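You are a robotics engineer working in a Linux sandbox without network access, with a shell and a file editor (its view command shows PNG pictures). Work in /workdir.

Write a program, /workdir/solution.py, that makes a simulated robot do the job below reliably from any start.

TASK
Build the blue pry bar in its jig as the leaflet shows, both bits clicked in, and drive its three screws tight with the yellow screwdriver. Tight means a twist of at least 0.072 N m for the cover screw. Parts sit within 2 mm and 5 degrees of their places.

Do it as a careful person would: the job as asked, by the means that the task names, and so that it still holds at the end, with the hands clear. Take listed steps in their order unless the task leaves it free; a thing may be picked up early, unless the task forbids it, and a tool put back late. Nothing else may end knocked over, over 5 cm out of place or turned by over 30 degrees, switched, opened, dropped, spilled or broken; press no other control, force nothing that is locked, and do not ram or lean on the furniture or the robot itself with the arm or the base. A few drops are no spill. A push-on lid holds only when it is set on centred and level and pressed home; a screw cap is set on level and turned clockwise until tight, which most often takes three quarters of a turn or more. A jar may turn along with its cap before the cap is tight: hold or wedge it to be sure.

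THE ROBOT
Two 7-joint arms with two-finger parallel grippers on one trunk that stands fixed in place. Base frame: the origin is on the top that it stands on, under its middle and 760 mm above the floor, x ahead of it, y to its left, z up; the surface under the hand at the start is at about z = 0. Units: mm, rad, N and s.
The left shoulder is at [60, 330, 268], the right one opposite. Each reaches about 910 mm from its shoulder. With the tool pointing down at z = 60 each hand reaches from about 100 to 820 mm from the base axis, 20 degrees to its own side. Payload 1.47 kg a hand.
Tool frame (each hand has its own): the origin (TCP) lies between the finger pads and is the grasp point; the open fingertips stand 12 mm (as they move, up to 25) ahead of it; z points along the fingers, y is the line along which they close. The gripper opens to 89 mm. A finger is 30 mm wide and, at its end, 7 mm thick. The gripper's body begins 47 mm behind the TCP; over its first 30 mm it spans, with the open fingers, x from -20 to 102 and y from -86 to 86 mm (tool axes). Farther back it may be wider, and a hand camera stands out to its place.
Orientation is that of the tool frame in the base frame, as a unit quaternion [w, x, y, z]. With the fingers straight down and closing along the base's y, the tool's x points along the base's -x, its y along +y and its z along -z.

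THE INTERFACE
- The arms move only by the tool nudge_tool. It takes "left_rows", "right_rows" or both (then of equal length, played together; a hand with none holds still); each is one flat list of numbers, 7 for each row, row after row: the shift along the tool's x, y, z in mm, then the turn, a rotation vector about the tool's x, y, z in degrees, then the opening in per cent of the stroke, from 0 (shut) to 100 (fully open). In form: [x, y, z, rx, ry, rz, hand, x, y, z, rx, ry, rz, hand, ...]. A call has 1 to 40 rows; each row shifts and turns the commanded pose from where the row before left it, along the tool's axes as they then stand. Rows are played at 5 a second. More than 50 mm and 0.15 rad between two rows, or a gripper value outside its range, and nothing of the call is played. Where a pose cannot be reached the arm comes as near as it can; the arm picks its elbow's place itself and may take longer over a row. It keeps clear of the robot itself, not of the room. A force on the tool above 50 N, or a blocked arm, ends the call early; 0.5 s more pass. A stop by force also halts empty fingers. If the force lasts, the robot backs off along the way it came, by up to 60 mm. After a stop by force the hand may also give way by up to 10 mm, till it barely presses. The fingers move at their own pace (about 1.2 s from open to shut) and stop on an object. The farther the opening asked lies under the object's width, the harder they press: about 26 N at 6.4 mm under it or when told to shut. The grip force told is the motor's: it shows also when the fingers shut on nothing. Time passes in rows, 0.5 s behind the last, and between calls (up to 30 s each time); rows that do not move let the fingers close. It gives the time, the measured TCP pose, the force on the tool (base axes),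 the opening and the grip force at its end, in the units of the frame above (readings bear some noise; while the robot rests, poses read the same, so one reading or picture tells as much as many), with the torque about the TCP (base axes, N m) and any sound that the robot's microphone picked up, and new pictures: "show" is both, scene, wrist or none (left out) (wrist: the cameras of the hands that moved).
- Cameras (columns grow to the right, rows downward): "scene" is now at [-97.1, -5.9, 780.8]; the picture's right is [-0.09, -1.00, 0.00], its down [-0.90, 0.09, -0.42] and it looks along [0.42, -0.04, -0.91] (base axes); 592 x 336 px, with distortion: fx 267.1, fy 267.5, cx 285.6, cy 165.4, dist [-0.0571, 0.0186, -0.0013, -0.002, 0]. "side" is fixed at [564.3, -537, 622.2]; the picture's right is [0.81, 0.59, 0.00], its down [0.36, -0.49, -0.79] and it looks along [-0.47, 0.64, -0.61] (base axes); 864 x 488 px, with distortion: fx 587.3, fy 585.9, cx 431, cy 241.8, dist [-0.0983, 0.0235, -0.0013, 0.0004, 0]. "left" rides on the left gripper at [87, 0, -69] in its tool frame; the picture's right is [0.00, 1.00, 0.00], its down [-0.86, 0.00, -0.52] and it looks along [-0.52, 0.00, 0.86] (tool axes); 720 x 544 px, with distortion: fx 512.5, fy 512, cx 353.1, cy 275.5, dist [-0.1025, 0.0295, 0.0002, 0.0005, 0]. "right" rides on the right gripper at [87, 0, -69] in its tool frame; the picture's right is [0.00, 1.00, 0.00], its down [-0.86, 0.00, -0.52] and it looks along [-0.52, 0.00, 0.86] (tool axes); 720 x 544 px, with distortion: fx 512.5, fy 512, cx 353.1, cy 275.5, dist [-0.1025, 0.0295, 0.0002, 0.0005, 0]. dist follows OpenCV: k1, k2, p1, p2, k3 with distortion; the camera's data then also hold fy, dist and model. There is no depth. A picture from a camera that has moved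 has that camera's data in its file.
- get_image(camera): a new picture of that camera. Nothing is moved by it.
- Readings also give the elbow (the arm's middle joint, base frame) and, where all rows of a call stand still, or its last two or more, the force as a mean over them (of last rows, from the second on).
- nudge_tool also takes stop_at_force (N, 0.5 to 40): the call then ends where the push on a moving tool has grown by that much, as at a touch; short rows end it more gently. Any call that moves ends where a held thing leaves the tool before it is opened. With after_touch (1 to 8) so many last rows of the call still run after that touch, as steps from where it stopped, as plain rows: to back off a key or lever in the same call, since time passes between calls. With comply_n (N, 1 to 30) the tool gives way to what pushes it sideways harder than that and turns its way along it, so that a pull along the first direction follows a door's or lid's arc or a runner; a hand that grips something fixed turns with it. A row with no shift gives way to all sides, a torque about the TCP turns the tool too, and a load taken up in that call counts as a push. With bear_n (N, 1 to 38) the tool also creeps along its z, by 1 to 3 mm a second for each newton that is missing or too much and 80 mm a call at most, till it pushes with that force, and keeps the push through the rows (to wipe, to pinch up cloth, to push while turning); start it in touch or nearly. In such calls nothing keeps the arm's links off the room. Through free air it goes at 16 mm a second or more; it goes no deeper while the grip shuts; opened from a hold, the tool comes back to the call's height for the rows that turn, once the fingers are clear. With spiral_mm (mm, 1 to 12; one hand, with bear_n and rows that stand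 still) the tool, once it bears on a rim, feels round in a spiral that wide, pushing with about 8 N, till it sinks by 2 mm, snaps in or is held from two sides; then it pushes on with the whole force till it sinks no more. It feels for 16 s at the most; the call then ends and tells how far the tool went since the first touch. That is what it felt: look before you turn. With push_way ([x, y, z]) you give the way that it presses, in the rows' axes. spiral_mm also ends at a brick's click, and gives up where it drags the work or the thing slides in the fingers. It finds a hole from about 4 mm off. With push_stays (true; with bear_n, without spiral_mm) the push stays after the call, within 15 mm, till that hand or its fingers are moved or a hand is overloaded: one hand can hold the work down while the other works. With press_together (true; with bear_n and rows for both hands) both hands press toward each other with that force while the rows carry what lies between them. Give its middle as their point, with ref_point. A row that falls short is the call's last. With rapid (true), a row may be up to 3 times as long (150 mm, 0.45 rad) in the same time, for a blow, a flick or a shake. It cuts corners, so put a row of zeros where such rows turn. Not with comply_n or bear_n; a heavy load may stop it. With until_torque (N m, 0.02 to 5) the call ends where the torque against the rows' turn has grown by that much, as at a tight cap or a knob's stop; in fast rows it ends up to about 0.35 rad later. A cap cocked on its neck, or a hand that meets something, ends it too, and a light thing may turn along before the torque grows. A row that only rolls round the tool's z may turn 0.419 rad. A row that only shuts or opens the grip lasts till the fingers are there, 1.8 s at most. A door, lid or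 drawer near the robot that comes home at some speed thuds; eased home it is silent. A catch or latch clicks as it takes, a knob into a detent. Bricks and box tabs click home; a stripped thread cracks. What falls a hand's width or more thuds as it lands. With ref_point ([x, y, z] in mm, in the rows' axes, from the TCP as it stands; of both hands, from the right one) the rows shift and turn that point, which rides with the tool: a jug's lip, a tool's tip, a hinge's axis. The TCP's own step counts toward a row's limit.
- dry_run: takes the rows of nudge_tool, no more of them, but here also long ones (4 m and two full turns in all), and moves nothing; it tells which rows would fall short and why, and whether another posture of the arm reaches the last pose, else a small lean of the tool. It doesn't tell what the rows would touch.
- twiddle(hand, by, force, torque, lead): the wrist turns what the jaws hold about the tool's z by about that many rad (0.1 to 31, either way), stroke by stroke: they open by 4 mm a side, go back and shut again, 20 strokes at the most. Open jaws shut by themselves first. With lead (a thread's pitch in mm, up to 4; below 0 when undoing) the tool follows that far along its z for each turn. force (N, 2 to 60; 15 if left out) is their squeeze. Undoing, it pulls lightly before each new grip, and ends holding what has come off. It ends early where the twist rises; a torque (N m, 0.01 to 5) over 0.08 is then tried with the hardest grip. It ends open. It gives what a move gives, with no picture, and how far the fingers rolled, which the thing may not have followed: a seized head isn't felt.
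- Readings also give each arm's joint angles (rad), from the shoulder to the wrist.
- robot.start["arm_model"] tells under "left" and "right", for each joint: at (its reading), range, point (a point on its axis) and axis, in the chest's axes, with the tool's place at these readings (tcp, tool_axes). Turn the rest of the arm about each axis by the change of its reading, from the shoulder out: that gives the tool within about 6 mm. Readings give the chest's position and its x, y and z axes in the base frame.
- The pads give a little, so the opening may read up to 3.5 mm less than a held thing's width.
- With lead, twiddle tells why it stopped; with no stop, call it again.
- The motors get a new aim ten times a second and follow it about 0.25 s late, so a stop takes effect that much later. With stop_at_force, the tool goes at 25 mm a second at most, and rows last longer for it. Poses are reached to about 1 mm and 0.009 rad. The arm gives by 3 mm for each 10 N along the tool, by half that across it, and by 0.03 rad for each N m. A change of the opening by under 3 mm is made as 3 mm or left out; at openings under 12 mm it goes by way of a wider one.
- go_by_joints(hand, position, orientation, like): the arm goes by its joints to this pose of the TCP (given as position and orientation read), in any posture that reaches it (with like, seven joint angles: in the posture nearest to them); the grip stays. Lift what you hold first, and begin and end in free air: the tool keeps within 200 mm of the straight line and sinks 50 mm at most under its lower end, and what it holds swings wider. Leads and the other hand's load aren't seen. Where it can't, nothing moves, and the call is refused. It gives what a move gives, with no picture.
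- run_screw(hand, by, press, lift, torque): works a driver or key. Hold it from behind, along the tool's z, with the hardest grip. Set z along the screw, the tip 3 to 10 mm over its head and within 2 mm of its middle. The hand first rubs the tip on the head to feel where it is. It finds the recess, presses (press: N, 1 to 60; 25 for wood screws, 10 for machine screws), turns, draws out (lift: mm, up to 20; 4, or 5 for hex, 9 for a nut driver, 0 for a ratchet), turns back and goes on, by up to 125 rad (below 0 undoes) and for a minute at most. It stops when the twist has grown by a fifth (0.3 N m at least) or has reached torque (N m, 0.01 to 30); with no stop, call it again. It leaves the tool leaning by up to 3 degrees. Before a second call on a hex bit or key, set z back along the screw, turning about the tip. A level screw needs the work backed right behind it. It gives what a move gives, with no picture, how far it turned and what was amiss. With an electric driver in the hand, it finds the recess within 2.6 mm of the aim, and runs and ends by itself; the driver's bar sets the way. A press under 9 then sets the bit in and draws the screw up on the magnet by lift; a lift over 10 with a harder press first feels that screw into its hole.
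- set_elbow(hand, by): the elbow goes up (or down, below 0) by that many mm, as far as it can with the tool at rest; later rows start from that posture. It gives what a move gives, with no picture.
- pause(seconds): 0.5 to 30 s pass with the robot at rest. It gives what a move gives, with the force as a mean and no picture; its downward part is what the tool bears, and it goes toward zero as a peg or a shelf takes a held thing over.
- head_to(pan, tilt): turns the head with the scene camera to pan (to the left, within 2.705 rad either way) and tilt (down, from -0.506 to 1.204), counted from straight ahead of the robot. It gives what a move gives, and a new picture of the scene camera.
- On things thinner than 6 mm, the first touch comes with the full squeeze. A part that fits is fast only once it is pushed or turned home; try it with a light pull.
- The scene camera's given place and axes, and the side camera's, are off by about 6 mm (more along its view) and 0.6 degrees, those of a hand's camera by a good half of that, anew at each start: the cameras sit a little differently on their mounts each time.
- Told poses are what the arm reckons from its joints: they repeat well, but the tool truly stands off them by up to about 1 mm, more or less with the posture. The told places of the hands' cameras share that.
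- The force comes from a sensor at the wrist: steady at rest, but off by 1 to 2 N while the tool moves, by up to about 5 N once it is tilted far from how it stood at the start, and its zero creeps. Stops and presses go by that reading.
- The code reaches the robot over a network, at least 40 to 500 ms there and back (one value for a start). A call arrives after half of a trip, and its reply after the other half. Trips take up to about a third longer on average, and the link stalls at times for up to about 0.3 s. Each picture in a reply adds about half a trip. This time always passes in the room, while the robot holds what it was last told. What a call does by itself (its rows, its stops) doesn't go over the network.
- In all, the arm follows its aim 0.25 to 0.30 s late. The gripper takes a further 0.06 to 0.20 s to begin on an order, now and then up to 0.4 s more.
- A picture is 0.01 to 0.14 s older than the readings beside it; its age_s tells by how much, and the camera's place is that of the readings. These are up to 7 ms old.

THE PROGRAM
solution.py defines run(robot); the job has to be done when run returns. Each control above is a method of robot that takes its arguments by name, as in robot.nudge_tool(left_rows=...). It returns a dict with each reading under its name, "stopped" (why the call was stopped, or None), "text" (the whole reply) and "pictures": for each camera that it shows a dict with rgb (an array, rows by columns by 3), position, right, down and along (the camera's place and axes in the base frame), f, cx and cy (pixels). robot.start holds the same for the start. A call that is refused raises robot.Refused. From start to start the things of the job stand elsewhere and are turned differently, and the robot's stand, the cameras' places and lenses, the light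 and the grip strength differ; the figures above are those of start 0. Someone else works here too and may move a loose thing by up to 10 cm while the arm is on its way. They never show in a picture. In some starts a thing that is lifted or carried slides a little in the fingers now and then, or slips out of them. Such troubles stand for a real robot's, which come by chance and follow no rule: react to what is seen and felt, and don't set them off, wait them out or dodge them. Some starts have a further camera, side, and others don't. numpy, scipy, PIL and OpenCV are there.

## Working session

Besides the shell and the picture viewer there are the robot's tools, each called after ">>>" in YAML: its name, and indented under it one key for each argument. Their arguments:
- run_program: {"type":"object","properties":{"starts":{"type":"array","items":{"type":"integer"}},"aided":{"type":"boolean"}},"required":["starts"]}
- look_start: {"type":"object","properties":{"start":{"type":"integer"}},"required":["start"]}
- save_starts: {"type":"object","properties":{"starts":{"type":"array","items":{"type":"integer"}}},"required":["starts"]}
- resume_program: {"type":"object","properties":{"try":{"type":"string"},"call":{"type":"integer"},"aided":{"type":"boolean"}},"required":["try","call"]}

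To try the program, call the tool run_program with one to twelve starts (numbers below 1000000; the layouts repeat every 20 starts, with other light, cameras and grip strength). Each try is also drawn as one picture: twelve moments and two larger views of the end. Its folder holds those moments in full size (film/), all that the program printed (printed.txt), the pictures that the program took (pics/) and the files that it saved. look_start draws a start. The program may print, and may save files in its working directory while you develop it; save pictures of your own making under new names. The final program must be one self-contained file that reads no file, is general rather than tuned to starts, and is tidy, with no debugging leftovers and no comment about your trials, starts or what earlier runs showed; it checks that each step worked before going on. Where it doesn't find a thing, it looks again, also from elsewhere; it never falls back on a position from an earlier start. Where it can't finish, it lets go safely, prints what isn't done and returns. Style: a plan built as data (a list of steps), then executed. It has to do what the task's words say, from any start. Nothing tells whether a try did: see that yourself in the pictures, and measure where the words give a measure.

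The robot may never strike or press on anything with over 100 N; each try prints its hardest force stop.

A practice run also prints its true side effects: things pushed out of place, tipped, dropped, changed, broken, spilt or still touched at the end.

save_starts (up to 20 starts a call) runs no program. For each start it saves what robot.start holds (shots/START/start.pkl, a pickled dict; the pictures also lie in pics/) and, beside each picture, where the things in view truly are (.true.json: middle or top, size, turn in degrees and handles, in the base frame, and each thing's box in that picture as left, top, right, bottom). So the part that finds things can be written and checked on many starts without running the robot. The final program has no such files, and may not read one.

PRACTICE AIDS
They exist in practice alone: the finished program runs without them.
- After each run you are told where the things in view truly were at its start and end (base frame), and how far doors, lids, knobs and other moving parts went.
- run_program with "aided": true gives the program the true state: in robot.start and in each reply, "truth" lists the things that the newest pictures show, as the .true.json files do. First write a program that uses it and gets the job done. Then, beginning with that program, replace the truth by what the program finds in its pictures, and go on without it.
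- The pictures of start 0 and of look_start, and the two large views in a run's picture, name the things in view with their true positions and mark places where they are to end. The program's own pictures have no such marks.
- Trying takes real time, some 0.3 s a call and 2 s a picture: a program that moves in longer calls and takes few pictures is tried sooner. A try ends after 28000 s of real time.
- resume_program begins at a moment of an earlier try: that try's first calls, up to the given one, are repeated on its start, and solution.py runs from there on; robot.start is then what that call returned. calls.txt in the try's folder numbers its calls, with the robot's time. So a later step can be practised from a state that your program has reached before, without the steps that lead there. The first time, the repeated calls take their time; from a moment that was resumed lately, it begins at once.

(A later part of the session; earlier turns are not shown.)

```bash
cd /workdir && sed -n 1,380p dev/m_job.py
```

```text
# ---------------------------------------------------------------- the job

class Part:
    """How a part is handled.

    seat: its pose in the bar's frame; onto: the parts that it is lined up with; hold: where along it and how high
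    the fingertips go; span: where along it they may go; width: what they grip; drop: how far over its seat it is
    let go; lead: how far over its seat it may first touch; rests: the heights at which a small part lies on the
    bench, on the board or in its holder.
    """

    def __init__(self, kind, seat, onto, hold, span, width, drop, lead, rests=()):
        self.kind, self.shape, self.seat, self.onto = kind, SHAPES[kind], seat, onto
        self.hold, self.span, self.width, self.drop, self.lead, self.rests = hold, span, width, drop, lead, rests

    def grasp(self, yaw):
        return pose((self.hold[0], 0, self.hold[1] + finger_reach(self.width)), pointing_down(yaw))


PLATES = ('back plate', 'core', 'cover plate')
BIT = ((-3, -3.8), (-9, 4), 7.3, .8, 1.5, (3.2, 11.2, 19.2))
SCREW = ((0, 10.5), (-9, 10), 8.8)
PARTS = {
    'back plate': Part('back plate', flat(0, 0, 0), (), (0, -3), (-20, 29), 22, 0., 7.5),
    'core': Part('core', flat(0, 0, 4), PLATES[:1], (8, -2), (-20, 29), 22, 2., 11.3),
    'red bit': Part('red bit', flat(POCKETS[0], 0, 13), ('core',), *BIT),
    'green bit': Part('green bit', flat(POCKETS[1], 0, 13, 180), ('core',), *BIT),
    'cover plate': Part('cover plate', flat(0, 0, 10), PLATES[:2], (0, -2.3), (-20, 29), 22, 2.3, 5.3),
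    'clip': Part('clip', flat(PINS[0], 0, 13), PLATES, (14, .8), (6, 37), 11.6, 0., 2.6, (0, 8, 16)),
    'rear screw': Part('screw', flat(SCREW_HOLES[0], 0, 5), ('cover plate', 'clip'), *SCREW, 1.5, 9.5, (0, 10)),
    'middle screw': Part('screw', flat(SCREW_HOLES[1], 0, 5), PLATES[1:], *SCREW, 1., 8, (0, 10)),
    'front screw': Part('screw', flat(SCREW_HOLES[2], 0, 5), PLATES[1:], *SCREW, 1., 8, (0, 10)),
}
BAR = pose((-13.4, 0, 22))
CLICK_DEPTH, BIT_AIM = 4.6, -.25
PECKS = [(0, 0), (0, 0), (1.1, 0), (-1.1, 0), (0, 1), (0, -1), (2.2, 0), (-2.2, 0)]
BENCH = (60, 420, -560, 380)
STATIONS = [(-45, 325), (45, 330), (128, 450)]
LEVELS = {'jig': [0], 'screwdriver': [15.5], 'screw': [16, 25]}
CARRY, TRAVEL, HIGH = 82., 105., 390.
DRIVER_GRASPS = {'left': pose((84, 0, 14), pointing_down(0)), 'right': pose((42, 0, 14), pointing_down(0)),
                 'butt': pose((30, 0, 0), rot('y', 90) @ rot('z', 180))}
DRIVER_WIDTH, DRIVER_HEIGHT = 31., 240.
MEETING = np.array([270., 0., 190.])
TWIST = .12


def at_height(T, z):
    return raised(T, z - T[2, 3])


def levelled(T):
    return flat(*T[:3, 3], bearing(T[:3, 0]))


def around(T, reach):
    return (T[0, 3] - reach, T[0, 3] + reach, T[1, 3] - reach, T[1, 3] + reach)


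def apart(A, B):
    return float(norm((A - B)[:2, 3]))


def from_jig(jig, points):
    """How far these points lie from the jig's foot, seen from above."""
    return norm((abs(carry(inv(jig), points)[..., :2]) - (110, 33)).clip(0))


def driver_outline(T):
    """Points along the lying screwdriver, and the room that it and the fingers at its neck need there."""
    return [(carry(T, (x, 0, 0)), 22 if x < 65 else 34 if x < 105 else 9) for x in range(0, 205, 10)]


def kind_of(name):
    return PARTS[name].kind if name in PARTS else name


def need(condition, trouble):
    if not condition:
        raise Trouble(trouble)


class Job:
    def __init__(self, robot):
        self.left, self.right = Hand(robot, 'left'), Hand(robot, 'right')
        self.robot, self.hand = robot, None
        self.surveyed, self.surveys, self.emptied = [], 0, {}
        self.jig, self.built, self.slid = None, {}, np.zeros(3)
        self.tried, self.missed, self.turned = [], [], {}
        self.driver_home = self.driver_rest = None
        self.board, self.earlier, self.doubts, self.fumbles = None, [], Counter(), 0

    # ---- hands

    def free_hands(self):
        return [hand for hand in (self.left, self.right) if not hand.load]

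    def other(self, hand):
        return self.left if hand is self.right else self.right

    def swing_by(self, hand, stations):
        """Rises and swings round the shoulder, elbow up."""
        if hand.aim[2, 3] < HIGH - 90:
            inward = unit((hand.shoulder - hand.aim[:3, 3]) * (1, 1, 0)) * max(0, hand.radius(hand.aim[:3, 3]) - 540)
            hand.go(hand.eased(at_height(hand.aim, max(hand.aim[2, 3], CARRY))),
                    *(hand.eased(at_height(pose(inward) @ hand.aim, z)) for z in (210, HIGH - 60) if z > hand.aim[2, 3]))
        for way, radius in stations:
            hand.swing_to(hand.station(way, radius, HIGH))

    def park(self, hand):
        """Takes the hand out of the other's way; with the screwdriver in it, it stays low over the bench."""
        if hand is self.hand:
            self.hand = None
        if hand.load and not hand.parked:
            hand.go(at_height(hand.aim, DRIVER_HEIGHT), hand.station(30, 310, DRIVER_HEIGHT), step=30)
        elif not hand.parked:
            way = hand.side * bearing(hand.aim[:3, 3] - hand.shoulder)
            self.swing_by(hand, [s for s in STATIONS if s[0] > way - 30])
        hand.parked = True

    def use(self, hand):
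        """Parks the other hand and brings this one over the bench."""
        self.park(self.other(hand))
        if hand is not self.hand:
            if not hand.load:
                self.swing_by(hand, STATIONS[hand.parked::-1])
            self.hand, hand.parked = hand, False

    def travel(self, T, height=TRAVEL):
        """Poses that lead to T over everything on the bench."""
        hand = self.hand
        way = [at_height(P, max(P[2, 3], height)) for P in (hand.aim, T)]
        if hand.room(*hand.path(*way)) < min(-2, hand.room(hand.aim, T) - 2):
            way = map(hand.eased, (way[0], *hand.path(*way)))
        return *way, T

    def beside(self, T, by):
        """T shifted along the line of its fingers, to the side where the arm has more room."""
        return self.hand.eased(max((T @ pose((0, y, 0)) for y in (-by, by)), key=self.hand.room))

    # ---- looking

    def survey(self, places=None):
        """Pictures of the whole bench, from these places or from other ones each time."""
        hand = self.hand
        x, y = [(290, -40), (290, -40), (260, 10), (305, -10), (270, -65)][self.surveys % 5]
        self.surveys += 1
        hand.opening = 0 if hand.load else STROKE
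        places = places or [pose((x, y + dy * hand.side, 320), pointing_down(180, 25)) for dy in (225, 40, -145)]
        if hand.aim[2, 3] < DRIVER_HEIGHT:
            hand.go(hand.eased(at_height(hand.aim, DRIVER_HEIGHT if hand.load else 200)))
        hand.swing_to(places[0])
        self.surveyed, self.emptied = [hand.look(T) for T in places], {}
        for view in self.surveyed if hand.load else ():
            view.blinds.append((SHAPES[hand.load], view.tool @ hand.held))
        return self.surveyed

    def check_camera(self, name):
        """Measures how the hand's camera is mounted and how it shows colours."""
        hand = getattr(self, name)
        self.use(hand)
        views = self.survey()
        mount, share = calibrate(views)
        dbg('calibrated', hand.name, share, inv(MOUNT) @ mount)
        need(share > .4, f'the {name} camera does not show its fingers')
        hand.mount, hand.tint = mount, tint_of(views)
        hand.glare = np.mean([view.rgb.min(2) > 250 for view in views])
        for view in views:
            view.camera, view.tint = view.tool @ hand.mount, hand.tint
        self.left.leaflet = self.right.leaflet = find_leaflet(views)
        dbg('leaflet', hand.leaflet, 'glare', hand.glare)

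    def note_bench(self):
        """Keeps pictures of the bench, against which a thing shows once it has fallen."""
        self.use(self.right)
        self.surveys = 1
        self.earlier.insert(0, self.survey())

    def overview(self):
        self.use(self.hand or self.right)
        return self.surveyed or self.survey()

    def assembly(self, without=None):
        """The jig with all that is in it, as one shape."""
        shape = Shape()
        shape.spots = SHAPES['jig'].spots
        shape.add(SHAPES['jig'], np.eye(4))
        for name, T in self.built.items():
            if name != without:
                shape.add(PARTS[name].shape, T)
            if name in ('core', 'cover plate'):
                shape.spots = [(colour, carry(T, spots)) for colour, spots in SHAPES[name].spots] + shape.spots[-1:]
        return shape

    def sighted(self, kind, views, area=BENCH):
        """Where a loose thing of this kind may be, as (score, pose); what several pictures show comes first."""
        levels = LEVELS.get(kind, [6, 18, 34])
        area = (area[0], min(area[1], self.right.leaflet - 5), *area[2:])
        if kind == 'screw':
            found = [find_heads(view, area, levels) for view in views]
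        else:
            shape = self.assembly() if kind == 'jig' else SHAPES[kind]
            found = [find_shape(view, shape, area, levels) for view in views]
        placed = [T for name, seat in self.built.items() if PARTS[name].kind == kind
                  for T in (self.jig @ seat, self.emptied.get(name, self.jig @ seat))]
        ranked = [(score + sum(max([s * np.exp(-(norm((U - T)[:3, 3]) / 7) ** 2) for s, U in others], default=0)
                               for others in found), T)
                  for score, T in sum(found, []) if all(apart(T, P) > 14 for P in placed)]
        return distinct(sorted(((score / 2, T) for score, T in ranked), key=lambda f: -f[0]), 6, 14)

    def sight(self, kind):
        """As sighted, in the survey; where that shows nothing clearly, the other hand looks as well."""
        found = self.sighted(kind, self.overview())
        if not found or found[0][0] < .5:
            self.use(self.other(self.hand))
            found = sorted(found + self.sighted(kind, self.survey()), key=lambda f: -f[0])
        dbg(kind, 'survey', *sum(found[:4], ()))
        need(found and found[0][0] > .2, f'the {kind} is not in sight')
        return found

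    def find_jig(self):
        views = self.overview()
        found = self.sighted('jig', views)
        if self.jig is not None:
            stayed = [settle(view, self.assembly(), self.jig) for view in views]
            found = sorted(found + [(min(3 * score, max(score, .55)), T) for score, T in stayed], key=lambda f: -f[0])
        dbg('jig', *sum(found[:2], ()))
        need(found and found[0][0] > .5, 'the jig is not in sight')
        self.jig = at_height(levelled(found[0][1]), 0)

    def see_jig(self, views, others=()):
        """Measures the jig again near its last place."""
        whole = self.assembly()
        T = views[-1].search(whole, self.jig, offsets((5, .7), (5, .7), None, None, None, (2, .5)), 2, others)[0]
        T, share = refine(views, whole, at_height(levelled(T), 0), (3, 3, 1.5, .2, .2, 2), others)
        dbg('  jig', share, T)
        need(share > .35, 'the jig is not where it was')
        self.jig = T

    # ---- making room

    def seat(self, name):
        """Where the part is to go, by the parts that it is lined up with."""
        part = PARTS[name]
        seats = [self.built[n] @ inv(PARTS[n].seat) @ part.seat for n in part.onto] or [BAR @ part.seat]
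        return self.jig @ flat(*np.mean(seats, 0)[:2, 3], (BAR @ part.seat)[2, 3], bearing(np.mean(seats, 0)[:3, 0]))

    def ways(self, name, T, jig, step=90):
        """Each way to take the part at T and set it in: (mm to spare, hand, its pose, the grasp in its frame)."""
        part = PARTS[name]
        sources = [flat(*T[:3, 3], yaw) for yaw in range(0, 360, step)] if part.kind == 'screw' else [levelled(T)]
        return [(hand.room(S @ grasp, jig @ BAR @ part.seat @ grasp), hand, S, grasp)
                for hand in (self.left, self.right) for S in sources for grasp in map(part.grasp, (0, 180))]

    def obstacles(self, with_driver):
        """Points on the bench that the jig must keep away from, and by how much."""
        views = self.overview()
        things = [(p, 8) for p in carry(find_board(views, BENCH)[1], SHAPES['board'].edges[:, :3])]
        things += [(T[:3, 3], 22) for score, T in self.sighted('screw', views) if score > .6]
        things += [((self.right.leaflet, y, 0), 25) for y in range(BENCH[2], BENCH[3], 10)]
        for _, T in self.sighted('screwdriver', views)[:with_driver]:
            things += driver_outline(T)
        points, margins = map(np.array, zip(*things))
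        clear = from_jig(self.jig, points) > 0
        return points[clear], margins[clear]

    def free_shift(self, spare, obstacles):
        """The shortest slide of the jig that leaves the arms some room and brings it no nearer to anything."""
        points, margins = obstacles
        least = np.minimum(margins, from_jig(self.jig, points) - 2)
        for wanted, shift in product((12, 5), sorted(offsets((120, 4), (120, 4), None, None, None, None)[:, :3], key=norm)):
            if all((from_jig(pose(t * shift) @ self.jig, points) >= least).all() for t in (1, .75, .5, .25)):
                if spare(pose(shift) @ self.jig, wanted):
                    return shift

    def make_room(self, name=None, T=None):
        """Slides the jig, if need be, to where the screws and this part can be brought over their seats."""
        at_source = name and max(hand.room(S @ grasp) for _, hand, S, grasp in self.ways(name, T, self.jig))

        def spare(jig, margin):
            holes = carry(jig @ BAR, [(x, 0, 0) for x in SCREW_HOLES])
            nearest = min(norm((holes - centre)[:, :2]).min() - radius for centre, radius in
                          ((self.right.shoulder, 165), (self.left.shoulder, 220), (np.zeros(3), 135)))
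            return nearest > margin and (not name or max(w[0] for w in self.ways(name, T, jig)) > min(margin / 2, at_source - 1))

        for _ in range(4):
            if spare(self.jig, -1):
                return
            obstacles = self.obstacles(True)
            shift = self.free_shift(spare, obstacles)
            dbg('shift', shift)
            if shift is None:
                need(self.free_shift(spare, self.obstacles(False)) is not None, 'there is no room to work at the jig')
                self.set_driver_aside()
            else:
                self.slide_jig(shift, obstacles[0])
        raise Trouble('the jig does not come to where there is room')

    def slide_jig(self, shift, points):
        """Grips the jig across its foot and slides it along the bench."""
        def merit(way):
            hand, x, lean, grasp = way
            ends = [T @ grasp for T in (self.jig, pose(shift) @ self.jig)]
            beside = np.vstack([carry(T, [(dx, y, 18) for dx in (-12, 12) for y in (-48, 48)]) for T in ends])
            clear = norm(beside[:, None, :2] - points[:, :2]).min()
            return min(hand.room(*ends), 20) + min(clear, 25) - .1 * abs(x) - .2 * lean + 3 * (hand is self.hand)

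        hand, _, _, grasp = max(((hand, x, lean, pose((x, 0, 5 + .26 * lean), pointing_down(yaw, lean)) @ pose((0, 0, -finger_reach(66))))
                                 for hand in self.free_hands() for x in (-92, -50, 0, 50, 92)
                                 for lean in (0, 20) for yaw in (0, 180)), key=merit)
        self.use(hand)
        dbg('slide', hand.name, grasp, hand.room(self.jig @ grasp))
        hand.opening = STROKE
        self.see_jig([hand.look(*self.travel(raised(self.jig @ grasp, 70)))])
        goal = levelled(self.jig) @ grasp
        hand.opening = 80
        hand.go(raised(goal, 25))
        need(hand.feel(goal, 5, 2) < 3, 'a finger met something beside the jig')
        hand.grip(0)
        need(abs(hand.gap - 65) < 4, 'the fingers missed the jig')
        start = hand.at
        hand.go(raised(hand.aim, 3.5), step=1.8)
        short = hand.feel(pose(shift) @ hand.aim, 20, 2.5)
        dbg('  slid', short, hand.force, hand.gap, hand.reply['stopped'])
        hand.go(at_height(hand.aim, start[2, 3] + .5), step=1.8)
        moved_by = (hand.at - start)[:3, 3] * (1, 1, 0)
        self.jig, self.slid = pose(moved_by) @ self.jig, self.slid + moved_by
        hand.grip(80)
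        hand.go(raised(hand.aim, 25), step=8)
        hand.opening = STROKE
        self.see_jig([hand.look(raised(hand.aim, 45))])
        need(short < max(10, norm(shift) / 2), 'the jig met something')

    def slide_jig_back(self):
        """Undoes the jig's slide where that was long or took it to the screwdriver's place."""
        in_the_way = self.driver_home is not None and any(from_jig(self.jig, p) < room - 4
                                                          for p, room in driver_outline(self.driver_home))
        if norm(self.slid) > (12 if in_the_way else 35):
            self.slide_jig(-self.slid, self.obstacles(not self.right.load)[0])

    # ---- parts

    def stands_free(self, name, T):
        """Whether the part at T is a screw outside the board's tubes."""
        return PARTS[name].kind == 'screw' and norm((carry(self.board, TUBES) - T[:3, 3])[:, :2]).min() > 10

    def choose(self, name, T):
        """The way to handle the part that has room, sees the bar, clears what is near and has not failed yet."""
        part, ground = PARTS[name], self.stands_free(name, T) and self.ground()

        def merit(way):
            room, hand, S, grasp = way
            inward = -(part.seat @ grasp)[0, 0] * part.seat[0, 3] / 10
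            tips = carry(S @ grasp, [(x, y, 25) for x in (-15, 15) for y in (-17, 17)])
            twist = abs(hand.twist(self.seat(name) @ grasp))
            blocked = sum(ground.clearance(carry(S @ grasp, hand_points(round(part.width), margin) + 25 * UP)) < 0
                          for margin in (0, 4, 8, 12, 16, 20)) if ground else 0
            return (min(room, 25) + 8 * (hand is self.hand) + inward + 2 * min(from_jig(self.jig, tips).min(), 6)
                    - twist / 20 - 5 * blocked - 60 * hand.glare - 9 * self.failures(name, hand, S @ grasp))

        _, hand, S, grasp = max(self.ways(name, T, self.jig, 15 if ground else 90), key=merit)
        self.use(hand)
        return S, grasp

    def likeliest(self, kind, found):
        """The best of these (score, pose), counting less what has led to nothing; it is noted as such until it is confirmed."""
        T = max(found, key=lambda f: f[0] * .5 ** sum(k == kind and apart(U, f[1]) < 12 for k, U in self.missed))[1]
        self.missed.append((kind, T))
        return T

    def failures(self, name, hand, G):
        return sum(n == name and h is hand and apart(G, U) < 25 and angle(U[:3, 0], G[:3, 0]) < 15 for n, h, U in self.tried)

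    def locate(self, name):
        """Finds the part and looks at it closely from two sides; gives its pose and the grasp in its frame."""
        part = PARTS[name]
        round_ = part.kind == 'screw'
        T = self.likeliest(part.kind, self.sight(part.kind))
```

```bash
cd /workdir && sed -n 380,720p dev/m_job.py
```

```text
        T = self.likeliest(part.kind, self.sight(part.kind))
        if round_:
            self.board = find_board(self.overview(), BENCH)[1]
        for _ in range(3):
            self.make_room(name, T)
            aimed, grasp = self.choose(name, T)
            hand = self.hand
            dbg('  hand', hand.name, heading((aimed @ grasp)[:3, :3]), hand.room(aimed @ grasp, self.seat(name) @ grasp))
            hand.opening = STROKE
            over = at_height(aimed @ grasp @ pose((10 if part.width > 20 else -30, 0, 0)), TRAVEL)
            first = hand.look(*self.travel(self.beside(over, 40)))
            found = self.sighted(part.kind, [first], around(T, 110 if part.width > 20 else 60))
            dbg('  first', *sum(found[:2], ()))
            need(found and found[0][0] > .3, f'the {name} is not where it was')
            T = max(found, key=lambda f: f[0] * (1.5 if round_ and apart(f[1], aimed) < 16 else 1))[1]
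            T = pose(T[:3, 3], aimed[:3, :3]) if round_ else T
            if apart(T, aimed) < 20 and angle(T[:3, 0], aimed[:3, 0]) < 20:
                break
        self.tried.append((name, hand, T @ grasp))
        hand.opening = part.width + 20
        second = hand.look(raised(levelled(T) @ grasp, 35))
        sight = unit(first.camera[:3, 3] - T[:3, 3])
        shape, sigma = (SHAPES['head'], (3, 3, 3, .01, .01, .01)) if round_ else (part.shape, (3, 3, 3, 1, 3 if part.width > 20 else .01, 3))
        T, share = max((refine([first, second], shape, pose(sight * d) @ T, sigma) for d in steps(20, 2)), key=lambda t: t[1])
        dbg('  second', share, T)
        need(share > .35, f'the {name} is not where it was')
        self.missed.pop()
        rest = min((0, 8) if self.stands_free(name, T) else part.rests, key=lambda z: abs(z - T[2, 3]), default=np.inf)
        if abs(rest - T[2, 3]) < 3.2:
            sight = second.camera[:3, 3] - T[:3, 3]
            T = refine([first, second], shape, pose(sight * (rest - T[2, 3]) / sight[2]) @ T, (3, 3, .25, *sigma[3:]))[0]
            dbg('  rests', T)
        return (levelled(T) if angle(T[:3, 2], UP) < 2.5 else T), grasp

    def pick_up(self, name, T, goal, width, margin, grounded=False):
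        """Comes down over the thing at T, grips it and lifts it a little. A screw's tube is wider than its head.

        For a grounded grip, the fingertips bear lightly on what the thing lies on.
        """
        hand = self.hand
        hand.opening = width + margin
        hand.go(goal @ pose((0, 0, -16)))
        short = hand.feel(goal @ pose((0, 0, 1.5 * grounded)), 4) - 1.5 * grounded
        need(short < 3.5, f'a finger met something at the {name}')
        if grounded:
            hand.play([hand.at @ pose((0, 0, 1.8))] * 2, False)
        held = inv(hand.at) @ T
        hand.grip(0)
        if width == SCREW[2] and hand.gap > width + .15:
            hand.grip(width + margin)
            hand.go(raised(hand.at, 1.5))
            held = inv(hand.at) @ T
            hand.grip(0)
        dbg('  gripped', short, hand.gap, hand.force, hand.at)
        need(abs(hand.gap - width) < max(2.2, width / 8), f'the fingers missed the {name}')
        held[1, 3] = (inv(goal) @ T)[1, 3]
        hand.load, hand.held, hand.source = name, held, T
        hand.go(raised(hand.aim, 15), step=5)

    def see_held(self, view):
        """Measures how the part sits in the fingers."""
        hand, part = self.hand, PARTS[self.hand.load]
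        need(abs(hand.gap - part.width) < 2.2, f'the {hand.load} has left the fingers')
        if 'bit' in part.kind:
            shift, share = band_shift(view, part.kind.split()[0], view.tool @ hand.held)
            T = view.tool @ hand.held @ pose((shift, 0, 0))
        else:
            sigma = (3, .5, .5, .5, 1, 1) if part.width > 20 else (3, .5, .3, .5, .5, .01 if part.kind == 'screw' else 1)
            slides = offsets((8, .3), (.6, .3), None, None, (6, 1.5) if part.width > 20 else None, None)
            fits = []
            for sunk in (0,) if part.kind == 'screw' else (0, 2, 3, 4, 5, 6, 7):
                start = view.search(part.shape, view.tool @ hand.held @ pose((0, 0, -sunk)), slides, 1)[0]
                T, share = refine([view], part.shape, start, sigma, reaches=(3, 2, 2))
                fits.append((share - .13 * (sunk > 0), T))
            share, T = max(fits, key=lambda fit: fit[0])
        dbg('  held', share, inv(hand.held) @ inv(view.tool) @ T, hand.gap)
        need(share > (.15 if 'bit' in part.kind else .3), f'the {hand.load} has turned in the fingers')
        hand.held = inv(view.tool) @ T

    def set_in(self, name):
        """Lowers the part into its seat; where it meets a rim, looks again and tries a little to the side."""
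        part, hand = PARTS[name], self.hand
        drift, longer = np.zeros(3), 0
        hand.go(*self.travel(raised(self.seat(name) @ inv(hand.held), 30), CARRY), step=30)
        for x, y in PECKS:
            view = hand.look(raised(self.seat(name) @ inv(hand.held), part.lead + 16))
            self.see_held(view)
            self.see_jig([view], [(part.shape, view.tool @ hand.held)])
            goal = pose(-drift) @ self.seat(name) @ pose((x + BIT_AIM * ('bit' in name), y, 0)) @ inv(hand.held)
            hand.go(raised(goal, part.lead + 3))
            dbg('  hover off', inv(raised(goal, part.lead + 3)) @ hand.at)
            short = hand.feel(raised(goal, part.drop - .5), 3.5)
            dbg('  short', short, hand.force, hand.reply['stopped'], inv(goal) @ hand.at)
            if short < (4 if part.kind == 'screw' else 1.9):
                hand.let_go(8)
                hand.go(raised(hand.aim, 20), step=7)
                return
            drift = (hand.at - goal)[:3, 3] * (.8, .8, 0)
            early = (hand.at - goal)[2, 3] - part.lead
            if part.width < 10 and -1 < longer + early < 3.5:
                hand.held, longer = hand.held @ pose((0, 0, -early)), longer + early
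        raise Trouble(f'the {name} does not go into its seat')

    def grasp_at(self, name, T):
        """The part's grasp at T that has room and needs the least turn from where the hand is."""
        hand = self.hand
        return max((T @ PARTS[name].grasp(yaw) for yaw in (0, 180)), key=lambda G: hand.room(G) - angle(G[:3, 0], hand.aim[:3, 0]))

    def over(self, name):
        """A pose from which the hand's camera sees the part's seat well."""
        grasp = self.grasp_at(name, self.seat(name))
        return self.hand.eased(at_height(grasp @ pose((0 if PARTS[name].width > 20 else -25, 0, 0)), TRAVEL - 10))

    def seated(self, name):
        """Looks from two sides whether the part sits where it should, and if so notes its place."""
        part, hand, over = PARTS[name], self.hand, self.over(name)
        hand.opening = STROKE
        views = [hand.look(*self.travel(self.beside(over, 45), CARRY)), hand.look(over)]
        self.see_jig(views, [(part.shape, self.seat(name))])
        seat, rest = self.seat(name), [(self.assembly(), self.jig)]
        sigma = (1.5, 1.5, 2, .01, .01, .01) if part.kind == 'screw' else (1.5, 1.5, 2, 1, 1, 2)
        sight = unit((views[1].camera - seat)[:3, 3])
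        lifts = [d * UP for d in (0, 2, 4)] + [d * way for way in (UP, sight) for d in (3, 6, 9) if 'bit' not in name]
        fits = [refine(views, part.shape, pose(lift) @ seat, sigma, rest)[0] for lift in lifts]
        share, T = max(((shown(views[('bit' in name):], part.shape, T, rest), T) for T in fits), key=lambda fit: fit[0])
        off, colour = inv(seat) @ T, colour_score(views[1], part.shape, T)
        dbg('  placed', share, colour, off, inv(self.jig @ BAR @ part.seat) @ T)
        if (share > (.4 if part.kind == 'screw' else .3) and colour > .6 and norm(off[:2, 3]) < 1.9
                and abs(off[2, 3]) < (3.5 if part.width < 10 else 1.8) and norm(turn_of(off[:3, :3])) < 5):
            self.built[name] = at_height(levelled(inv(self.jig) @ T), (BAR @ part.seat)[2, 3])
        return name in self.built

    def fit(self, name):
        """Takes the part from where it lies ready or, after a mishap or two vain looks, from wherever it is."""
        part = PARTS[name]
        self.doubts[name] += 1
        if self.doubts[name] < 3:
            T, grasp = self.locate(name)
            self.doubts[name] = 2
            self.pick_up(name, T, raised(T @ grasp, 2.7 * (name == 'back plate' and abs(T[2, 3] - 16) > 1.5)), part.width, 10)
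            self.emptied[name] = T
        else:
            self.use(max(self.ways(name, self.seat(name), self.jig), key=lambda w: min(w[0], 20) + 5 * (w[1] is self.hand))[1])
            if self.seated(name):
                return
            self.retrieve(name)
        self.set_in(name)
        need(self.seated(name), f'the {name} is not in its seat')

    def bit_offset(self, name):
        """How far the bit lies toward its tip from the middle of its pocket, by its band and the pocket's dots."""
        self.hand.opening = STROKE
        view = self.hand.look(*self.travel(self.over(name), CARRY))
        self.see_jig([view])
        colour, seat = name.split()[0], self.seat(name)
        return (colour_middle(view, colour, seat @ pose((-3.05, 0, 3.2)), 6, (-1, 0, 1))
                - colour_middle(view, colour, seat @ pose((0, 0, -3)), 4.5, (-8.3, -7.6, -6.9, 6.9, 7.6, 8.3)))

    def shift_bit(self, name, by):
        """Takes the bit where it lies on its pocket and sets it down so much nearer its tip."""
        part, hand, seat = PARTS[name], self.hand, self.seat(name)
        goal = raised(self.grasp_at(name, seat), part.drop)
        hand.opening = part.width + 10
        hand.go(raised(goal, 25), raised(goal, 8))
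        need(hand.feel(raised(goal, -1), 3.5) < 3.5, f'a finger met something at the {name}')
        hand.grip(0)
        dbg('  regrip', hand.gap, inv(goal) @ hand.at)
        start = hand.at
        if hand.gap > 3:
            hand.land(pose(by * seat[:3, 0]) @ hand.at, np.zeros(3), .3)
        dbg('  shifted', by, hand.gap, (hand.at - start)[:3, 3] @ seat[:3, :3])
        hand.let_go(8)
        hand.go(raised(hand.aim, 20), step=7)

    def press_bit(self, name):
        """Presses on the bit with the shut fingertips; says whether it clicked."""
        hand = self.hand
        top = self.seat(name) @ pose((-2, 0, 3.2 + finger_reach(0)))
        goal = pose(top[:3, 3], self.grasp_at(name, top)[:3, :3])
        hand.opening = 0
        hand.go(raised(goal, 25))
        hand.grip(0)
        hand.go(raised(goal, 4))
        for force in (15, 26):
            hand.feel(raised(goal, -CLICK_DEPTH - 2 - .4 * force), force)
            clicked = 'snap' in hand.reply['text']
            dbg('  press', hand.force, inv(goal) @ hand.at, hand.reply['stopped'], clicked)
            if clicked:
                break
        hand.go(raised(goal, 25), step=8)
        return clicked

    def click(self, name):
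        """Centres the bit on its pocket and presses it home."""
        for _ in range(4):
            off = self.bit_offset(name) - BIT_AIM
            dbg('  offset', off)
            if -.8 < off < .55:
                break
            self.shift_bit(name, -off)
        if not self.press_bit(name):
            self.shift_bit(name, -1.2)
            need(self.press_bit(name), f'the {name} does not click in')
        self.built[name] = inv(self.jig) @ raised(self.seat(name), -CLICK_DEPTH)

    # ---- things that have fallen

    def neighbours(self, name, views, T):
        """The other loose things around T, as (shape, pose)."""
        kinds = {part.kind for other, part in PARTS.items() if other not in (name, *self.built)} | {'screwdriver'} - {name}
        reach = {kind: 90 + LOOSE[kind].length / 2 for kind in sorted(kinds)}
        return [(SHAPES[kind], U) for kind in reach
                for score, U in self.sighted(kind, views, around(T, reach[kind]))[:3 if kind == 'screw' else 1] if score > .7]

    def ground(self, things=(), T=None):
        """The jig, the board and these things, less any at T."""
        taken = [carry(self.jig @ U, (0, 0, z)) for name, U in self.built.items() if 'screw' in name for z in (6, 12, 18)]
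        return Ground([(self.assembly(), self.jig), (SHAPES['board'], self.board)]
                      + [(shape, U) for shape, U in things if norm((T - U)[:3, 3]) > 9], self.right.leaflet - 12, taken)

    def fits_seat(self, name, hand, held):
        """The part's pose in this hand if the arm can bring it to its seat so, else None."""
        turns = (0, 180) if PARTS[name].kind == 'screw' else (0,)
        held = max((held @ flat(0, 0, 0, a) for a in turns), key=lambda H: hand.room(self.seat(name) @ inv(H)))
        return held if hand.room(self.seat(name) @ inv(held)) > 0 else None

    def best_grip(self, name, T, ground, looked=None):
        """The surest grip that leads to the seat soonest, as (merit, hand, grip); looked is the tool's pose for the last picture."""
        part = PARTS.get(name)
        shape = LOOSE[kind_of(name)]
        ranked = []
        for grip in grips(shape, T, part, ground):
            held = inv(grip.tool) @ grip.thing
            off = abs((held @ shape.middle)[0, 3])
            worth = (3 * min(grip.bite, 2.5) + grip.margin / 2 - angle(grip.tool[:3, 2], -UP) / 10 - 6 * off / (20 + shape.length / 4)
                     + 12 * (grip.usual or part is not None and second_grasp(part, held, grip.width) is not None))
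            ranked.append((worth, grip, held))

        def merit(hand, worth, grip, held):
            room = hand.room(grip.tool, raised(grip.tool, 50))
            seen = looked is not None and hand is self.hand and angle(looked[:3, 1], grip.tool[:3, 1]) < 25
            return (worth + min(room, 0) * 9 + min(room, 20) / 5 + (hand is self.hand) + 2 * seen - 7 * self.failures(name, hand, grip.tool)
                    - 10 * (grip.usual and self.fits_seat(name, hand, held) is None) - 30 * hand.glare)

        best, hand, grip = max(((merit(hand, *way), hand, way[1]) for hand in self.free_hands() for way in ranked),
                               key=lambda m: m[0], default=(-np.inf, None, None))
        dbg('  grip', len(ranked), hand and hand.name, best, *(grip[1:] if grip else ()))
        return best, hand, grip

    def sweep(self, shape, T, ground):
        """Pushes the thing toward open ground with the shut fingers; gives the push, or None if there is no way."""
        hand = self.hand

        def merit(way):
            worth, start, push = way
            return (worth + 9 * min(hand.room(start, pose(push) @ start), 0) - angle(start[:3, 0], hand.aim[:3, 0]) / 60
                    - 5 * self.failures('sweep', hand, start))

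        ways = [(worth, start @ flat(0, 0, 0, a), push) for worth, start, push in strokes(shape, T, ground) for a in (0, 180)]
        worth, start, push = max(ways, key=merit, default=(0, None, None))
        dbg('  sweep', len(ways), worth, start, push)
        if start is None or hand.room(start) < -3:
            return None
        self.tried.append(('sweep', hand, start))
        hand.opening = 0
        hand.go(*self.travel(raised(start, 22), CARRY))
        hand.grip(0)
        if hand.feel(start, 3) < 2.5:
            hand.feel(pose(push) @ raised(hand.aim, .3), 8)
        push = (hand.at - start)[:3, 3] * (1, 1, 0)
        dbg('  swept', push, hand.at[2, 3] - start[2, 3], hand.force)
        hand.go(raised(hand.aim, 25), step=8)
        return push

    def look_closely(self, shape, T, yaw):
        """Three pictures of the thing at T, with the hand turned alike for all."""
        hand, small = self.hand, shape.length < 60
        over = pose((*carry(T, shape.middle[:3, 3])[:2], TRAVEL - 10 if small else 160), pointing_down(yaw))
        sides = [over @ pose((x, y, 0)) for x in ((-45, 0) if small else (10, 50)) for y in (-40, 40)]
        hand.opening = STROKE
        places = sorted(sides, key=lambda P: hand.room(P) < 5)[:2] + [over]
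        return [hand.look(*self.travel(P, CARRY)) for P in places if hand.room(P) > -10]

    def trace(self, name):
        """Finds the thing however it lies and brings a hand over it; gives the way to grip it."""
        kind = kind_of(name)
        shape = LOOSE[kind]
        self.use(self.right)
        views, self.surveyed = self.survey([view.tool for view in self.earlier[0]]), []
        self.board = find_board(views, BENCH)[1]
        for view, earlier in zip(views, self.earlier[0]):
            favour_new(view, earlier, shape.spots[0][0])
        found = rummage(views, shape, (BENCH[0], self.right.leaflet - 12, *BENCH[2:]), self.ground())
        dbg(kind, 'rummaged', *sum(found[:4], ()))
        T = self.likeliest('fallen ' + kind, found)
        things, looked, centred = self.neighbours(name, views, T), None, False
        for _ in range(8):
            ground = self.ground(things, T)
            merit, hand, grip = self.best_grip(name, T, ground, looked)
            push = self.sweep(shape, T, ground) if looked is not None and merit < 4 + 3 * self.fumbles else None
            if push is not None:
                T, hand, yaw, self.fumbles = pose(.8 * push) @ T, self.hand, heading(self.hand.aim[:3, :3]), 0
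            elif merit < -20:
                hand, yaw = max(product(self.free_hands(), range(0, 360, 45)),
                                key=lambda w: min(w[0].room(pose((*T[:2, 3], CARRY), pointing_down(w[1]))), 30)
                                - 30 * (looked is not None and angle(looked[:3, 1], pointing_down(w[1])[:, 1]) < 60))
            elif looked is not None and hand is self.hand and angle(looked[:3, 1], grip.tool[:3, 1]) < 25 and centred:
                self.missed.pop()
                return grip
            else:
                yaw = heading(grip.tool[:3, :3])
            self.use(hand)
            views = self.look_closely(shape, T, yaw)
            need(views, f'the {name} lies out of reach')
            looked = views[-1].tool
            self.board, self.jig = (adjusted(views, *thing) for thing in ((SHAPES['board'], self.board), (self.assembly(), self.jig)))
            found = rummage(views, shape, around(T @ shape.middle, shape.length / 2 + 12), self.ground(things, T))
            dbg('  close', *sum(found[:3], ()))
            score, centred, T = found[0][0], apart(found[0][1] @ shape.middle, T @ shape.middle) < 25, found[0][1]
            if score < .2:
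                self.doubts[name], self.earlier = 1, self.earlier[::-1]
                raise Trouble(f'the {name} is not in sight')
        raise Trouble(f'the {name} lies where the fingers cannot take it')

    def put_aside(self):
        """Lays the part that the working hand holds on the board, as nearly level as the hand can tilt it."""
        hand = self.hand
        shape = LOOSE[kind_of(hand.load)]
        along = (hand.held @ shape.middle)[:3, 0]
        up = unit(np.cross(along, np.cross((.02, 0, -1), along))) if shape.round else hand.held[:3, 2]
        tilted = pose(R=FLIP @ turn(unit(np.cross(up, -UP)) * min(angle(up, -UP), 24 + 12 * max(0, up[0]))))
        M = tilted @ hand.held @ shape.middle
        y, rest = (-21, 16) if hand.load in PLATES else (-4, 8)
        z = max(rest - carry(tilted @ hand.held, shape.points)[:, 2].min(),
                8 - carry(tilted, fingers(hand.gap + 8).corners)[:, 2].min())
        goals = [levelled(at_height(self.board, 0)) @ flat(-6, y, z, a - bearing(M[:3, 0])) @ pose(M[:3, 3] * (-1, -1, 0)) @ tilted
                 for a in (0, 180)]
        self.lay_down(max(goals, key=hand.room) @ hand.held)

    def pick_fallen(self, name):
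        """Picks the thing up however it lies; gives the grip."""
```

```bash
cd /workdir && sed -n 720,1061p dev/m_job.py
```

```text
        """Picks the thing up however it lies; gives the grip."""
        grip = self.trace(name)
        hand = self.hand
        self.tried.append((name, hand, grip.tool))
        self.fumbles += 1
        hand.opening = grip.width + grip.margin
        hand.go(*self.travel(grip.tool @ pose((0, 0, -45)), CARRY))
        try:
            self.pick_up(name, grip.thing, grip.tool, grip.width, grip.margin, grip.grounded)
        finally:
            hand.source = None
        self.fumbles = 0
        return grip

    def retrieve(self, name):
        """Gets a part that lies anyhow into a hand as its seat needs it, by way of the other hand or of the board."""
        part = PARTS[name]
        for _ in range(4):
            grip = self.pick_fallen(name)
            grasp = second_grasp(part, self.hand.held, grip.width)
            if grasp is not None:
                def room(G):
                    fits = self.fits_seat(name, self.other(self.hand), inv(G)) is not None
                    return min(self.meeting(self.hand, G)[0], 10) + 10 * fits
                self.hand_over(max((grasp @ flat(0, 0, 0, a) for a in (0, 180)), key=room), part.width, 8)
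            held = self.fits_seat(name, self.hand, self.hand.held) if grip.usual or grasp is not None else None
            if held is not None:
                self.hand.held = held
                return
            self.put_aside()
        raise Trouble(f'the {name} does not come to lie the right way')

    # ---- handing over

    def meeting(self, giver, grasp):
        """The giver's pose at which both hands lean toward the thing, each from its own side."""
        K = giver.held @ grasp
        spread = angle(K[:3, 2], UP)
        poses = [pose(R=pointing_down(yaw * giver.side, -spread / 2) @ rot('z', -side))
                 for yaw in (80, 90, 100) for side in ([bearing(K[:3, 2])] if spread < 165 else (0, 180))]
        poses = [pose(MEETING - carry(G, K[:3, 3] / 2)) @ G for G in poses]
        return max(((min(giver.room(G), self.other(giver).room(G @ K)), G) for G in poses), key=lambda m: m[0])

    def hand_over(self, grasp, width=DRIVER_WIDTH, margin=28):
        """Passes what the working hand holds to the other, which comes with its fingers so much wider."""
        giver, taker = self.hand, self.other(self.hand)
        room, offer = self.meeting(giver, grasp)
        dbg('meeting', giver.name, room, offer)
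        clear = max(giver.aim[2, 3], 130)
        giver.go(at_height(giver.aim, clear), pose((*offer[:2, 3], clear), pointing_down(heading(offer[:3, :3]))), offer, step=30)
        goal = giver.at @ giver.held @ grasp
        try:
            self.swing_by(taker, STATIONS[1:2])
            taker.parked, taker.opening = False, width + margin
            taker.swing_to(pose((290, 210 * taker.side, 300), pointing_down(heading(goal[:3, :3]))))
            taker.go(goal @ pose((0, 0, -80)))
            thing = self.see_driver(giver, taker) if giver.load == 'screwdriver' else giver.at @ giver.held
            goal = thing @ grasp
            taker.go(goal @ pose((0, 0, -40)))
            need(taker.feel(goal, 3.5, 2) < 4, f'a finger met the {giver.load}')
            held = inv(taker.at) @ thing
            taker.grip(0)
            dbg('  taken', taker.gap, taker.force)
            need(abs(taker.gap - width) < 1.5 + width / 8, f'the fingers missed the {giver.load}')
            held[1, 3] = 0
            taker.load, taker.held, taker.source = giver.load, held, giver.source
            self.hand = taker
        finally:
            free = self.other(self.hand)
            free.let_go(26)
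            free.go(free.aim @ pose((0, 0, -80)), step=15)
            self.park(free)
        taker.go(pose((*taker.aim[:2, 3], DRIVER_HEIGHT), pointing_down(heading(taker.aim[:3, :3]))), step=20)

    def lay_down(self, T):
        """Lays what the working hand holds at T."""
        hand = self.hand
        goal = T @ inv(hand.held)
        hand.go(*self.travel(raised(goal, 14), 80 if hand.load == 'screwdriver' else CARRY), step=25)
        hand.feel(raised(goal, -2), 3.5)
        hand.let_go(14 if hand.load == 'screwdriver' else 8)
        hand.go(raised(hand.aim, 30), step=8)
        self.surveyed = []

    # ---- the screwdriver

    def driving(self):
        """Whether the right hand holds the screwdriver along its fingers."""
        return self.right.load == 'screwdriver' and self.right.held[2, 0] > .7

    def restore_driver(self):
        """Takes the screwdriver however it has fallen and lays it where it last lay on the bench."""
        self.pick_fallen('screwdriver')
        hand = self.hand
        hand.source = min((self.driver_rest @ pose(R=rot('x', a)) for a in (0, 180)), key=lambda T: (T @ inv(hand.held))[2, 2])
        self.lay_down(hand.source)

    def lift_driver(self, hands):
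        """Picks the screwdriver up from above, with the first of these hands that reaches it."""
        self.doubts['screwdriver'] += 1
        if self.doubts['screwdriver'] > 2 and self.driver_rest is not None:
            self.restore_driver()
        T = at_height(levelled(self.sight('screwdriver')[0][1]), 16)
        hand = next((h for h in hands if h.room(T @ DRIVER_GRASPS[h.name]) > 0), hands[-1])
        shape, grasp = SHAPES['screwdriver'], DRIVER_GRASPS[hand.name]
        self.use(hand)
        hand.opening = STROKE
        first = hand.look(*self.travel(self.beside(at_height(T @ pose((54, 0, 0), FLIP), 150), 30)))
        found = self.sighted('screwdriver', [first], around(T, 250))
        dbg('  first', *sum(found[:2], ()))
        need(found and found[0][0] > .2, 'the screwdriver is not where it was')
        hand.opening = 52
        second = hand.look(at_height(levelled(found[0][1]) @ pose((34, 0, 0), FLIP), 80))
        T, share = refine([first, second], shape, found[0][1], (3, 3, 3, .01, 3, 3))
        dbg('  second', share, T)
        need(share > .25, 'the screwdriver is not where it was')
        hand.go(raised(levelled(T) @ grasp, 50))
        self.surveyed = []
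        self.pick_up('screwdriver', T, levelled(T) @ grasp, DRIVER_WIDTH, 14)
        self.doubts['screwdriver'] = 0
        if self.driver_home is None:
            self.driver_home = self.driver_rest = T

    def set_driver_aside(self):
        """Lays the screwdriver on bare bench to the right of the work."""
        hand, grasp = self.right, DRIVER_GRASPS['right']
        self.use(hand)
        hand.opening = STROKE
        views = [hand.look(*self.travel(pose((280, y, 320), pointing_down(-90, 25)))) for y in (-300, -440, -580)]
        clearance = bare_bench(views, (100, 440, -640, -300))

        def room(T):
            return min(hand.room(T @ grasp) + 10, *(min(clearance(p), from_jig(self.jig, p)) - r for p, r in driver_outline(T)[:11]))

        place = max((flat(x, y, 16) for x in range(150, 220, 10) for y in range(-510, -380, 5)), key=room)
        dbg('aside', place, room(place))
        need(room(place) > 0, 'there is no place to lay the screwdriver aside')
        self.lift_driver([hand])
        self.lay_down(place)
        self.driver_rest = place

    def see_driver(self, giver, taker):
        """The offered screwdriver's pose, as seen by the hand that has it across its fingers or is about to."""
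        hand = taker if self.driving() else giver
        shape, view, T = SHAPES['screwdriver'], hand.look(), giver.at @ giver.held
        others = [(fingers(self.other(hand).gap), self.other(hand).at)]
        start = view.search(shape, T, offsets((12, 1.5), (2, 1), (3, 1.5), None, (6, 1.5), None), 3, others)[0]
        T, share = max((refine([view], shape, T, (4, 1.5, 1.5, .01, 2, 1), others, (6, 4, 3, 2, 2), S) for S in (T, start)),
                       key=lambda t: t[1])
        dbg('  driver', share, inv(giver.at @ giver.held) @ T)
        need(share > .2, 'the screwdriver is not in the fingers')
        return T

    def pass_driver_back(self):
        """Hands the screwdriver from the right hand to the left, which grips it clear of the other's fingers."""
        self.use(self.right)
        fingertips = carry(inv(self.right.held), (0, 0, 25))[0]
        self.hand_over(pose((max(0, fingertips - 62), 0, 0)) @ DRIVER_GRASPS['left'])

    def take_driver(self):
        """Gets the screwdriver into the right hand, along its fingers, or back to its place there if it has crept."""
        if self.driving():
            tip = carry(self.right.held, (DRIVER_LENGTH, 0, 0))
            if tip[2] > 152 and norm(tip[:2]) < 18:
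                return self.use(self.right)
            self.pass_driver_back()
        elif not self.left.load:
            self.lift_driver([self.left, self.right])
        if self.hand is self.right:
            half_turn = pose(R=rot('x', 180))
            self.hand_over(half_turn @ DRIVER_GRASPS['left'])
            self.left.held = self.left.held @ half_turn
        self.hand_over(DRIVER_GRASPS['butt'])

    def note_tip(self, tip):
        """Takes the screwdriver to run from between the pads to this point of the tool frame."""
        axis = unit(tip)
        self.right.held = pose(tip - DRIVER_LENGTH * axis, turn(np.degrees(np.cross(UP, axis))) @ DRIVER_GRASPS['butt'][:3, :3].T)

    def sighting(self, point, tip, distance):
        """The right hand's pose at which its camera sees this point in line with the tip, so far behind it."""
        hand = self.right
        R = pointing_down(bearing(point - hand.shoulder))
        return pose(point - R @ (tip + distance * unit(tip - hand.mount[:3, 3])), R)

    def see_tip(self):
        """Where the screwdriver's point is in the tool frame, from its outline against the bare top of the jig."""
        hand = self.right
        tip = carry(hand.held, (DRIVER_LENGTH, 0, 0))
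        for _ in range(3):
            over = self.sighting(carry(self.jig, (-18, 22, 16)), tip, 45)
            view = hand.look(*self.travel(over, over[2, 3]))
            need(hand.gap > DRIVER_WIDTH - 6, 'the screwdriver has left the fingers')
            T = view.search(SHAPES['tip'], view.tool @ pose(tip * UP), offsets((28, .4), (4, .4), None, None, None, None), 1)[0]
            T, share = refine([view], SHAPES['tip'], T, (1, 1, .01, .01, .01, .01), reaches=(2, 2))
            dbg('  tip', share, (inv(view.tool) @ T)[:3, 3], tip)
            need(share > .4, "the screwdriver's point is not in sight")
            last, tip = tip, (inv(view.tool) @ T)[:3, 3]
            self.note_tip(tip)
            self.see_jig([view], [(SHAPES['screwdriver'], view.tool @ hand.held)])
            if norm(tip - last) < 5:
                break
        return tip

    def aim_at(self, name):
        """Brings the point over the screw: it goes along the camera's line of sight to the head, so a touch tells its depth."""
        hand, tip = self.right, self.see_tip()

        def before(distance):
            return self.sighting(carry(self.jig @ self.built[name], (0, 0, 15 - min(3, self.turned[name] / 8))), tip, distance)

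        view = hand.look(before(20))
        self.see_jig([view], [(SHAPES['screwdriver'], view.tool @ hand.held)])
        hand.go(before(14))
        hand.land(before(14), tip, .6)
        beyond = 26 - hand.feel(before(-26), 3.5)
        dbg('  touched', beyond, hand.force, carry(inv(hand.at) @ before(0), tip))
        need(hand.reply['stopped'], f'the screwdriver does not meet the {name}')
        tip = tip - beyond * unit(tip - hand.mount[:3, 3])
        self.note_tip(tip)
        hand.go(raised(before(0), 7))
        hand.land(raised(before(0), 7), tip, .7)

    def drive(self, name):
        """Turns the screw till the twist is reached, and aims afresh to feel that it holds."""
        hand, stops = self.right, 0
        self.turned.setdefault(name, 0)
        for _ in range(9):
            self.take_driver()
            self.aim_at(name)
            reply = self.robot.run_screw(hand='right', by=60, press=10, lift=4, torque=TWIST)
            hand.read(reply)
            hand.reset()
            dbg('  turned', reply['turned'], reply['stopped'], carry(hand.at @ hand.held, (DRIVER_LENGTH, 0, 0)), angle(hand.at[:3, 2], -UP), hand.gap)
            self.turned[name] += reply['turned']
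            hand.go(raised(hand.aim, 22), step=6)
            hand.unwind()
            tight = 'twist has grown' in (reply['stopped'] or '')
            stops = stops + 1 if tight and reply['turned'] < 1.5 else int(tight)
            if stops == (2 if self.turned[name] > 15 else 4):
                return
        raise Trouble(f'the {name} does not come tight')

    def return_driver(self):
        """Lays the screwdriver where it was found, and looks whether it lies there."""
        for _ in range(3 if self.driver_home is not None else 0):
            if self.driving():
                self.pass_driver_back()
            elif not self.left.load:
                off = inv(self.driver_home) @ self.sight('screwdriver')[0][1]
                dbg('  home', off)
                if norm(carry(off, (100, 0, 0))[:2] - (100, 0)) < 25 and abs(bearing(off[:3, 0])) < 15:
                    return
                self.lift_driver([self.left, self.right])
            self.lay_down(self.driver_home)
        need(self.driver_home is None, 'the screwdriver does not stay in its place')

    def clear_hands(self):
        for hand in (self.left, self.right):
            self.park(hand)

    # ---- after trouble

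    def recover(self):
        """Puts down what is still held, unless it is the screwdriver ready for work, and finds the jig afresh."""
        hand = self.hand
        if hand:
            self.park(self.other(hand))
        if hand and hand.load:
            hand.grip(0)
        if hand and hand.load and hand.gap < 3:
            hand.load = None
        if hand and not hand.load:
            hand.let_go(8)
            hand.go(raised(hand.aim, 30) if hand.aim[2, 3] < 70 else hand.eased(hand.aim), step=8)
        elif hand and hand.source is None:
            self.put_aside()
        elif hand and not self.driving() and hand.room(hand.source @ inv(hand.held)) > -15:
            self.doubts[hand.load] = 0
            self.lay_down(hand.source)
        self.surveyed = []
        if self.right.tint is not None:
            self.find_jig()


PLAN = [
    ('check the left camera', Job.check_camera, 'left'),
    ('check the right camera', Job.check_camera, 'right'),
    ('find the jig', Job.find_jig),
    ('make room at the jig', Job.make_room),
    ('look over the bench', Job.note_bench),
    ('lay the back plate in the jig', Job.fit, 'back plate'),
    ('set the core over the pins', Job.fit, 'core'),
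    ('lay the red bit in the rear pocket', Job.fit, 'red bit'),
    ('click the red bit in', Job.click, 'red bit'),
    ('lay the green bit in the front pocket', Job.fit, 'green bit'),
    ('click the green bit in', Job.click, 'green bit'),
    ('set the cover plate over the pins', Job.fit, 'cover plate'),
    ('set the clip on the rear pin', Job.fit, 'clip'),
    ('look over the bench again', Job.note_bench),
    ('set the rear screw in its hole', Job.fit, 'rear screw'),
    ('set the middle screw in its hole', Job.fit, 'middle screw'),
    ('set the front screw in its hole', Job.fit, 'front screw'),
    ('drive the rear screw tight', Job.drive, 'rear screw'),
    ('drive the middle screw tight', Job.drive, 'middle screw'),
    ('drive the front screw tight', Job.drive, 'front screw'),
]
TIDYING = [
    ('slide the jig back', Job.slide_jig_back),
    ('put the screwdriver back', Job.return_driver),
    ('take the hands clear', Job.clear_hands),
]
TRIES = 8


def carry_out(job, action, *args):
    """Tries a step a few times; gives what stood in its way, or None once it has worked."""
    trouble = None
    for _ in range(TRIES):
        try:
            if trouble:
                job.recover()
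            action(job, *args)
            return None
        except (Trouble, job.robot.Refused) as error:
            trouble = error
            dbg('TROUBLE', error)
    return trouble


def run(robot):
    job, undone = Job(robot), []
    for plan in (PLAN, TIDYING):
        for n, (what, *step) in enumerate(plan):
            trouble = carry_out(job, *step)
            if trouble:
                print(f'Could not {what}: {trouble}.')
                undone += [what] if plan is TIDYING else [later for later, *_ in plan[n:]]
                if plan is PLAN:
                    carry_out(job, Job.recover)
                    break
    print('Not done: ' + '; '.join(undone) + '.' if undone else 'The pry bar is built.')
```

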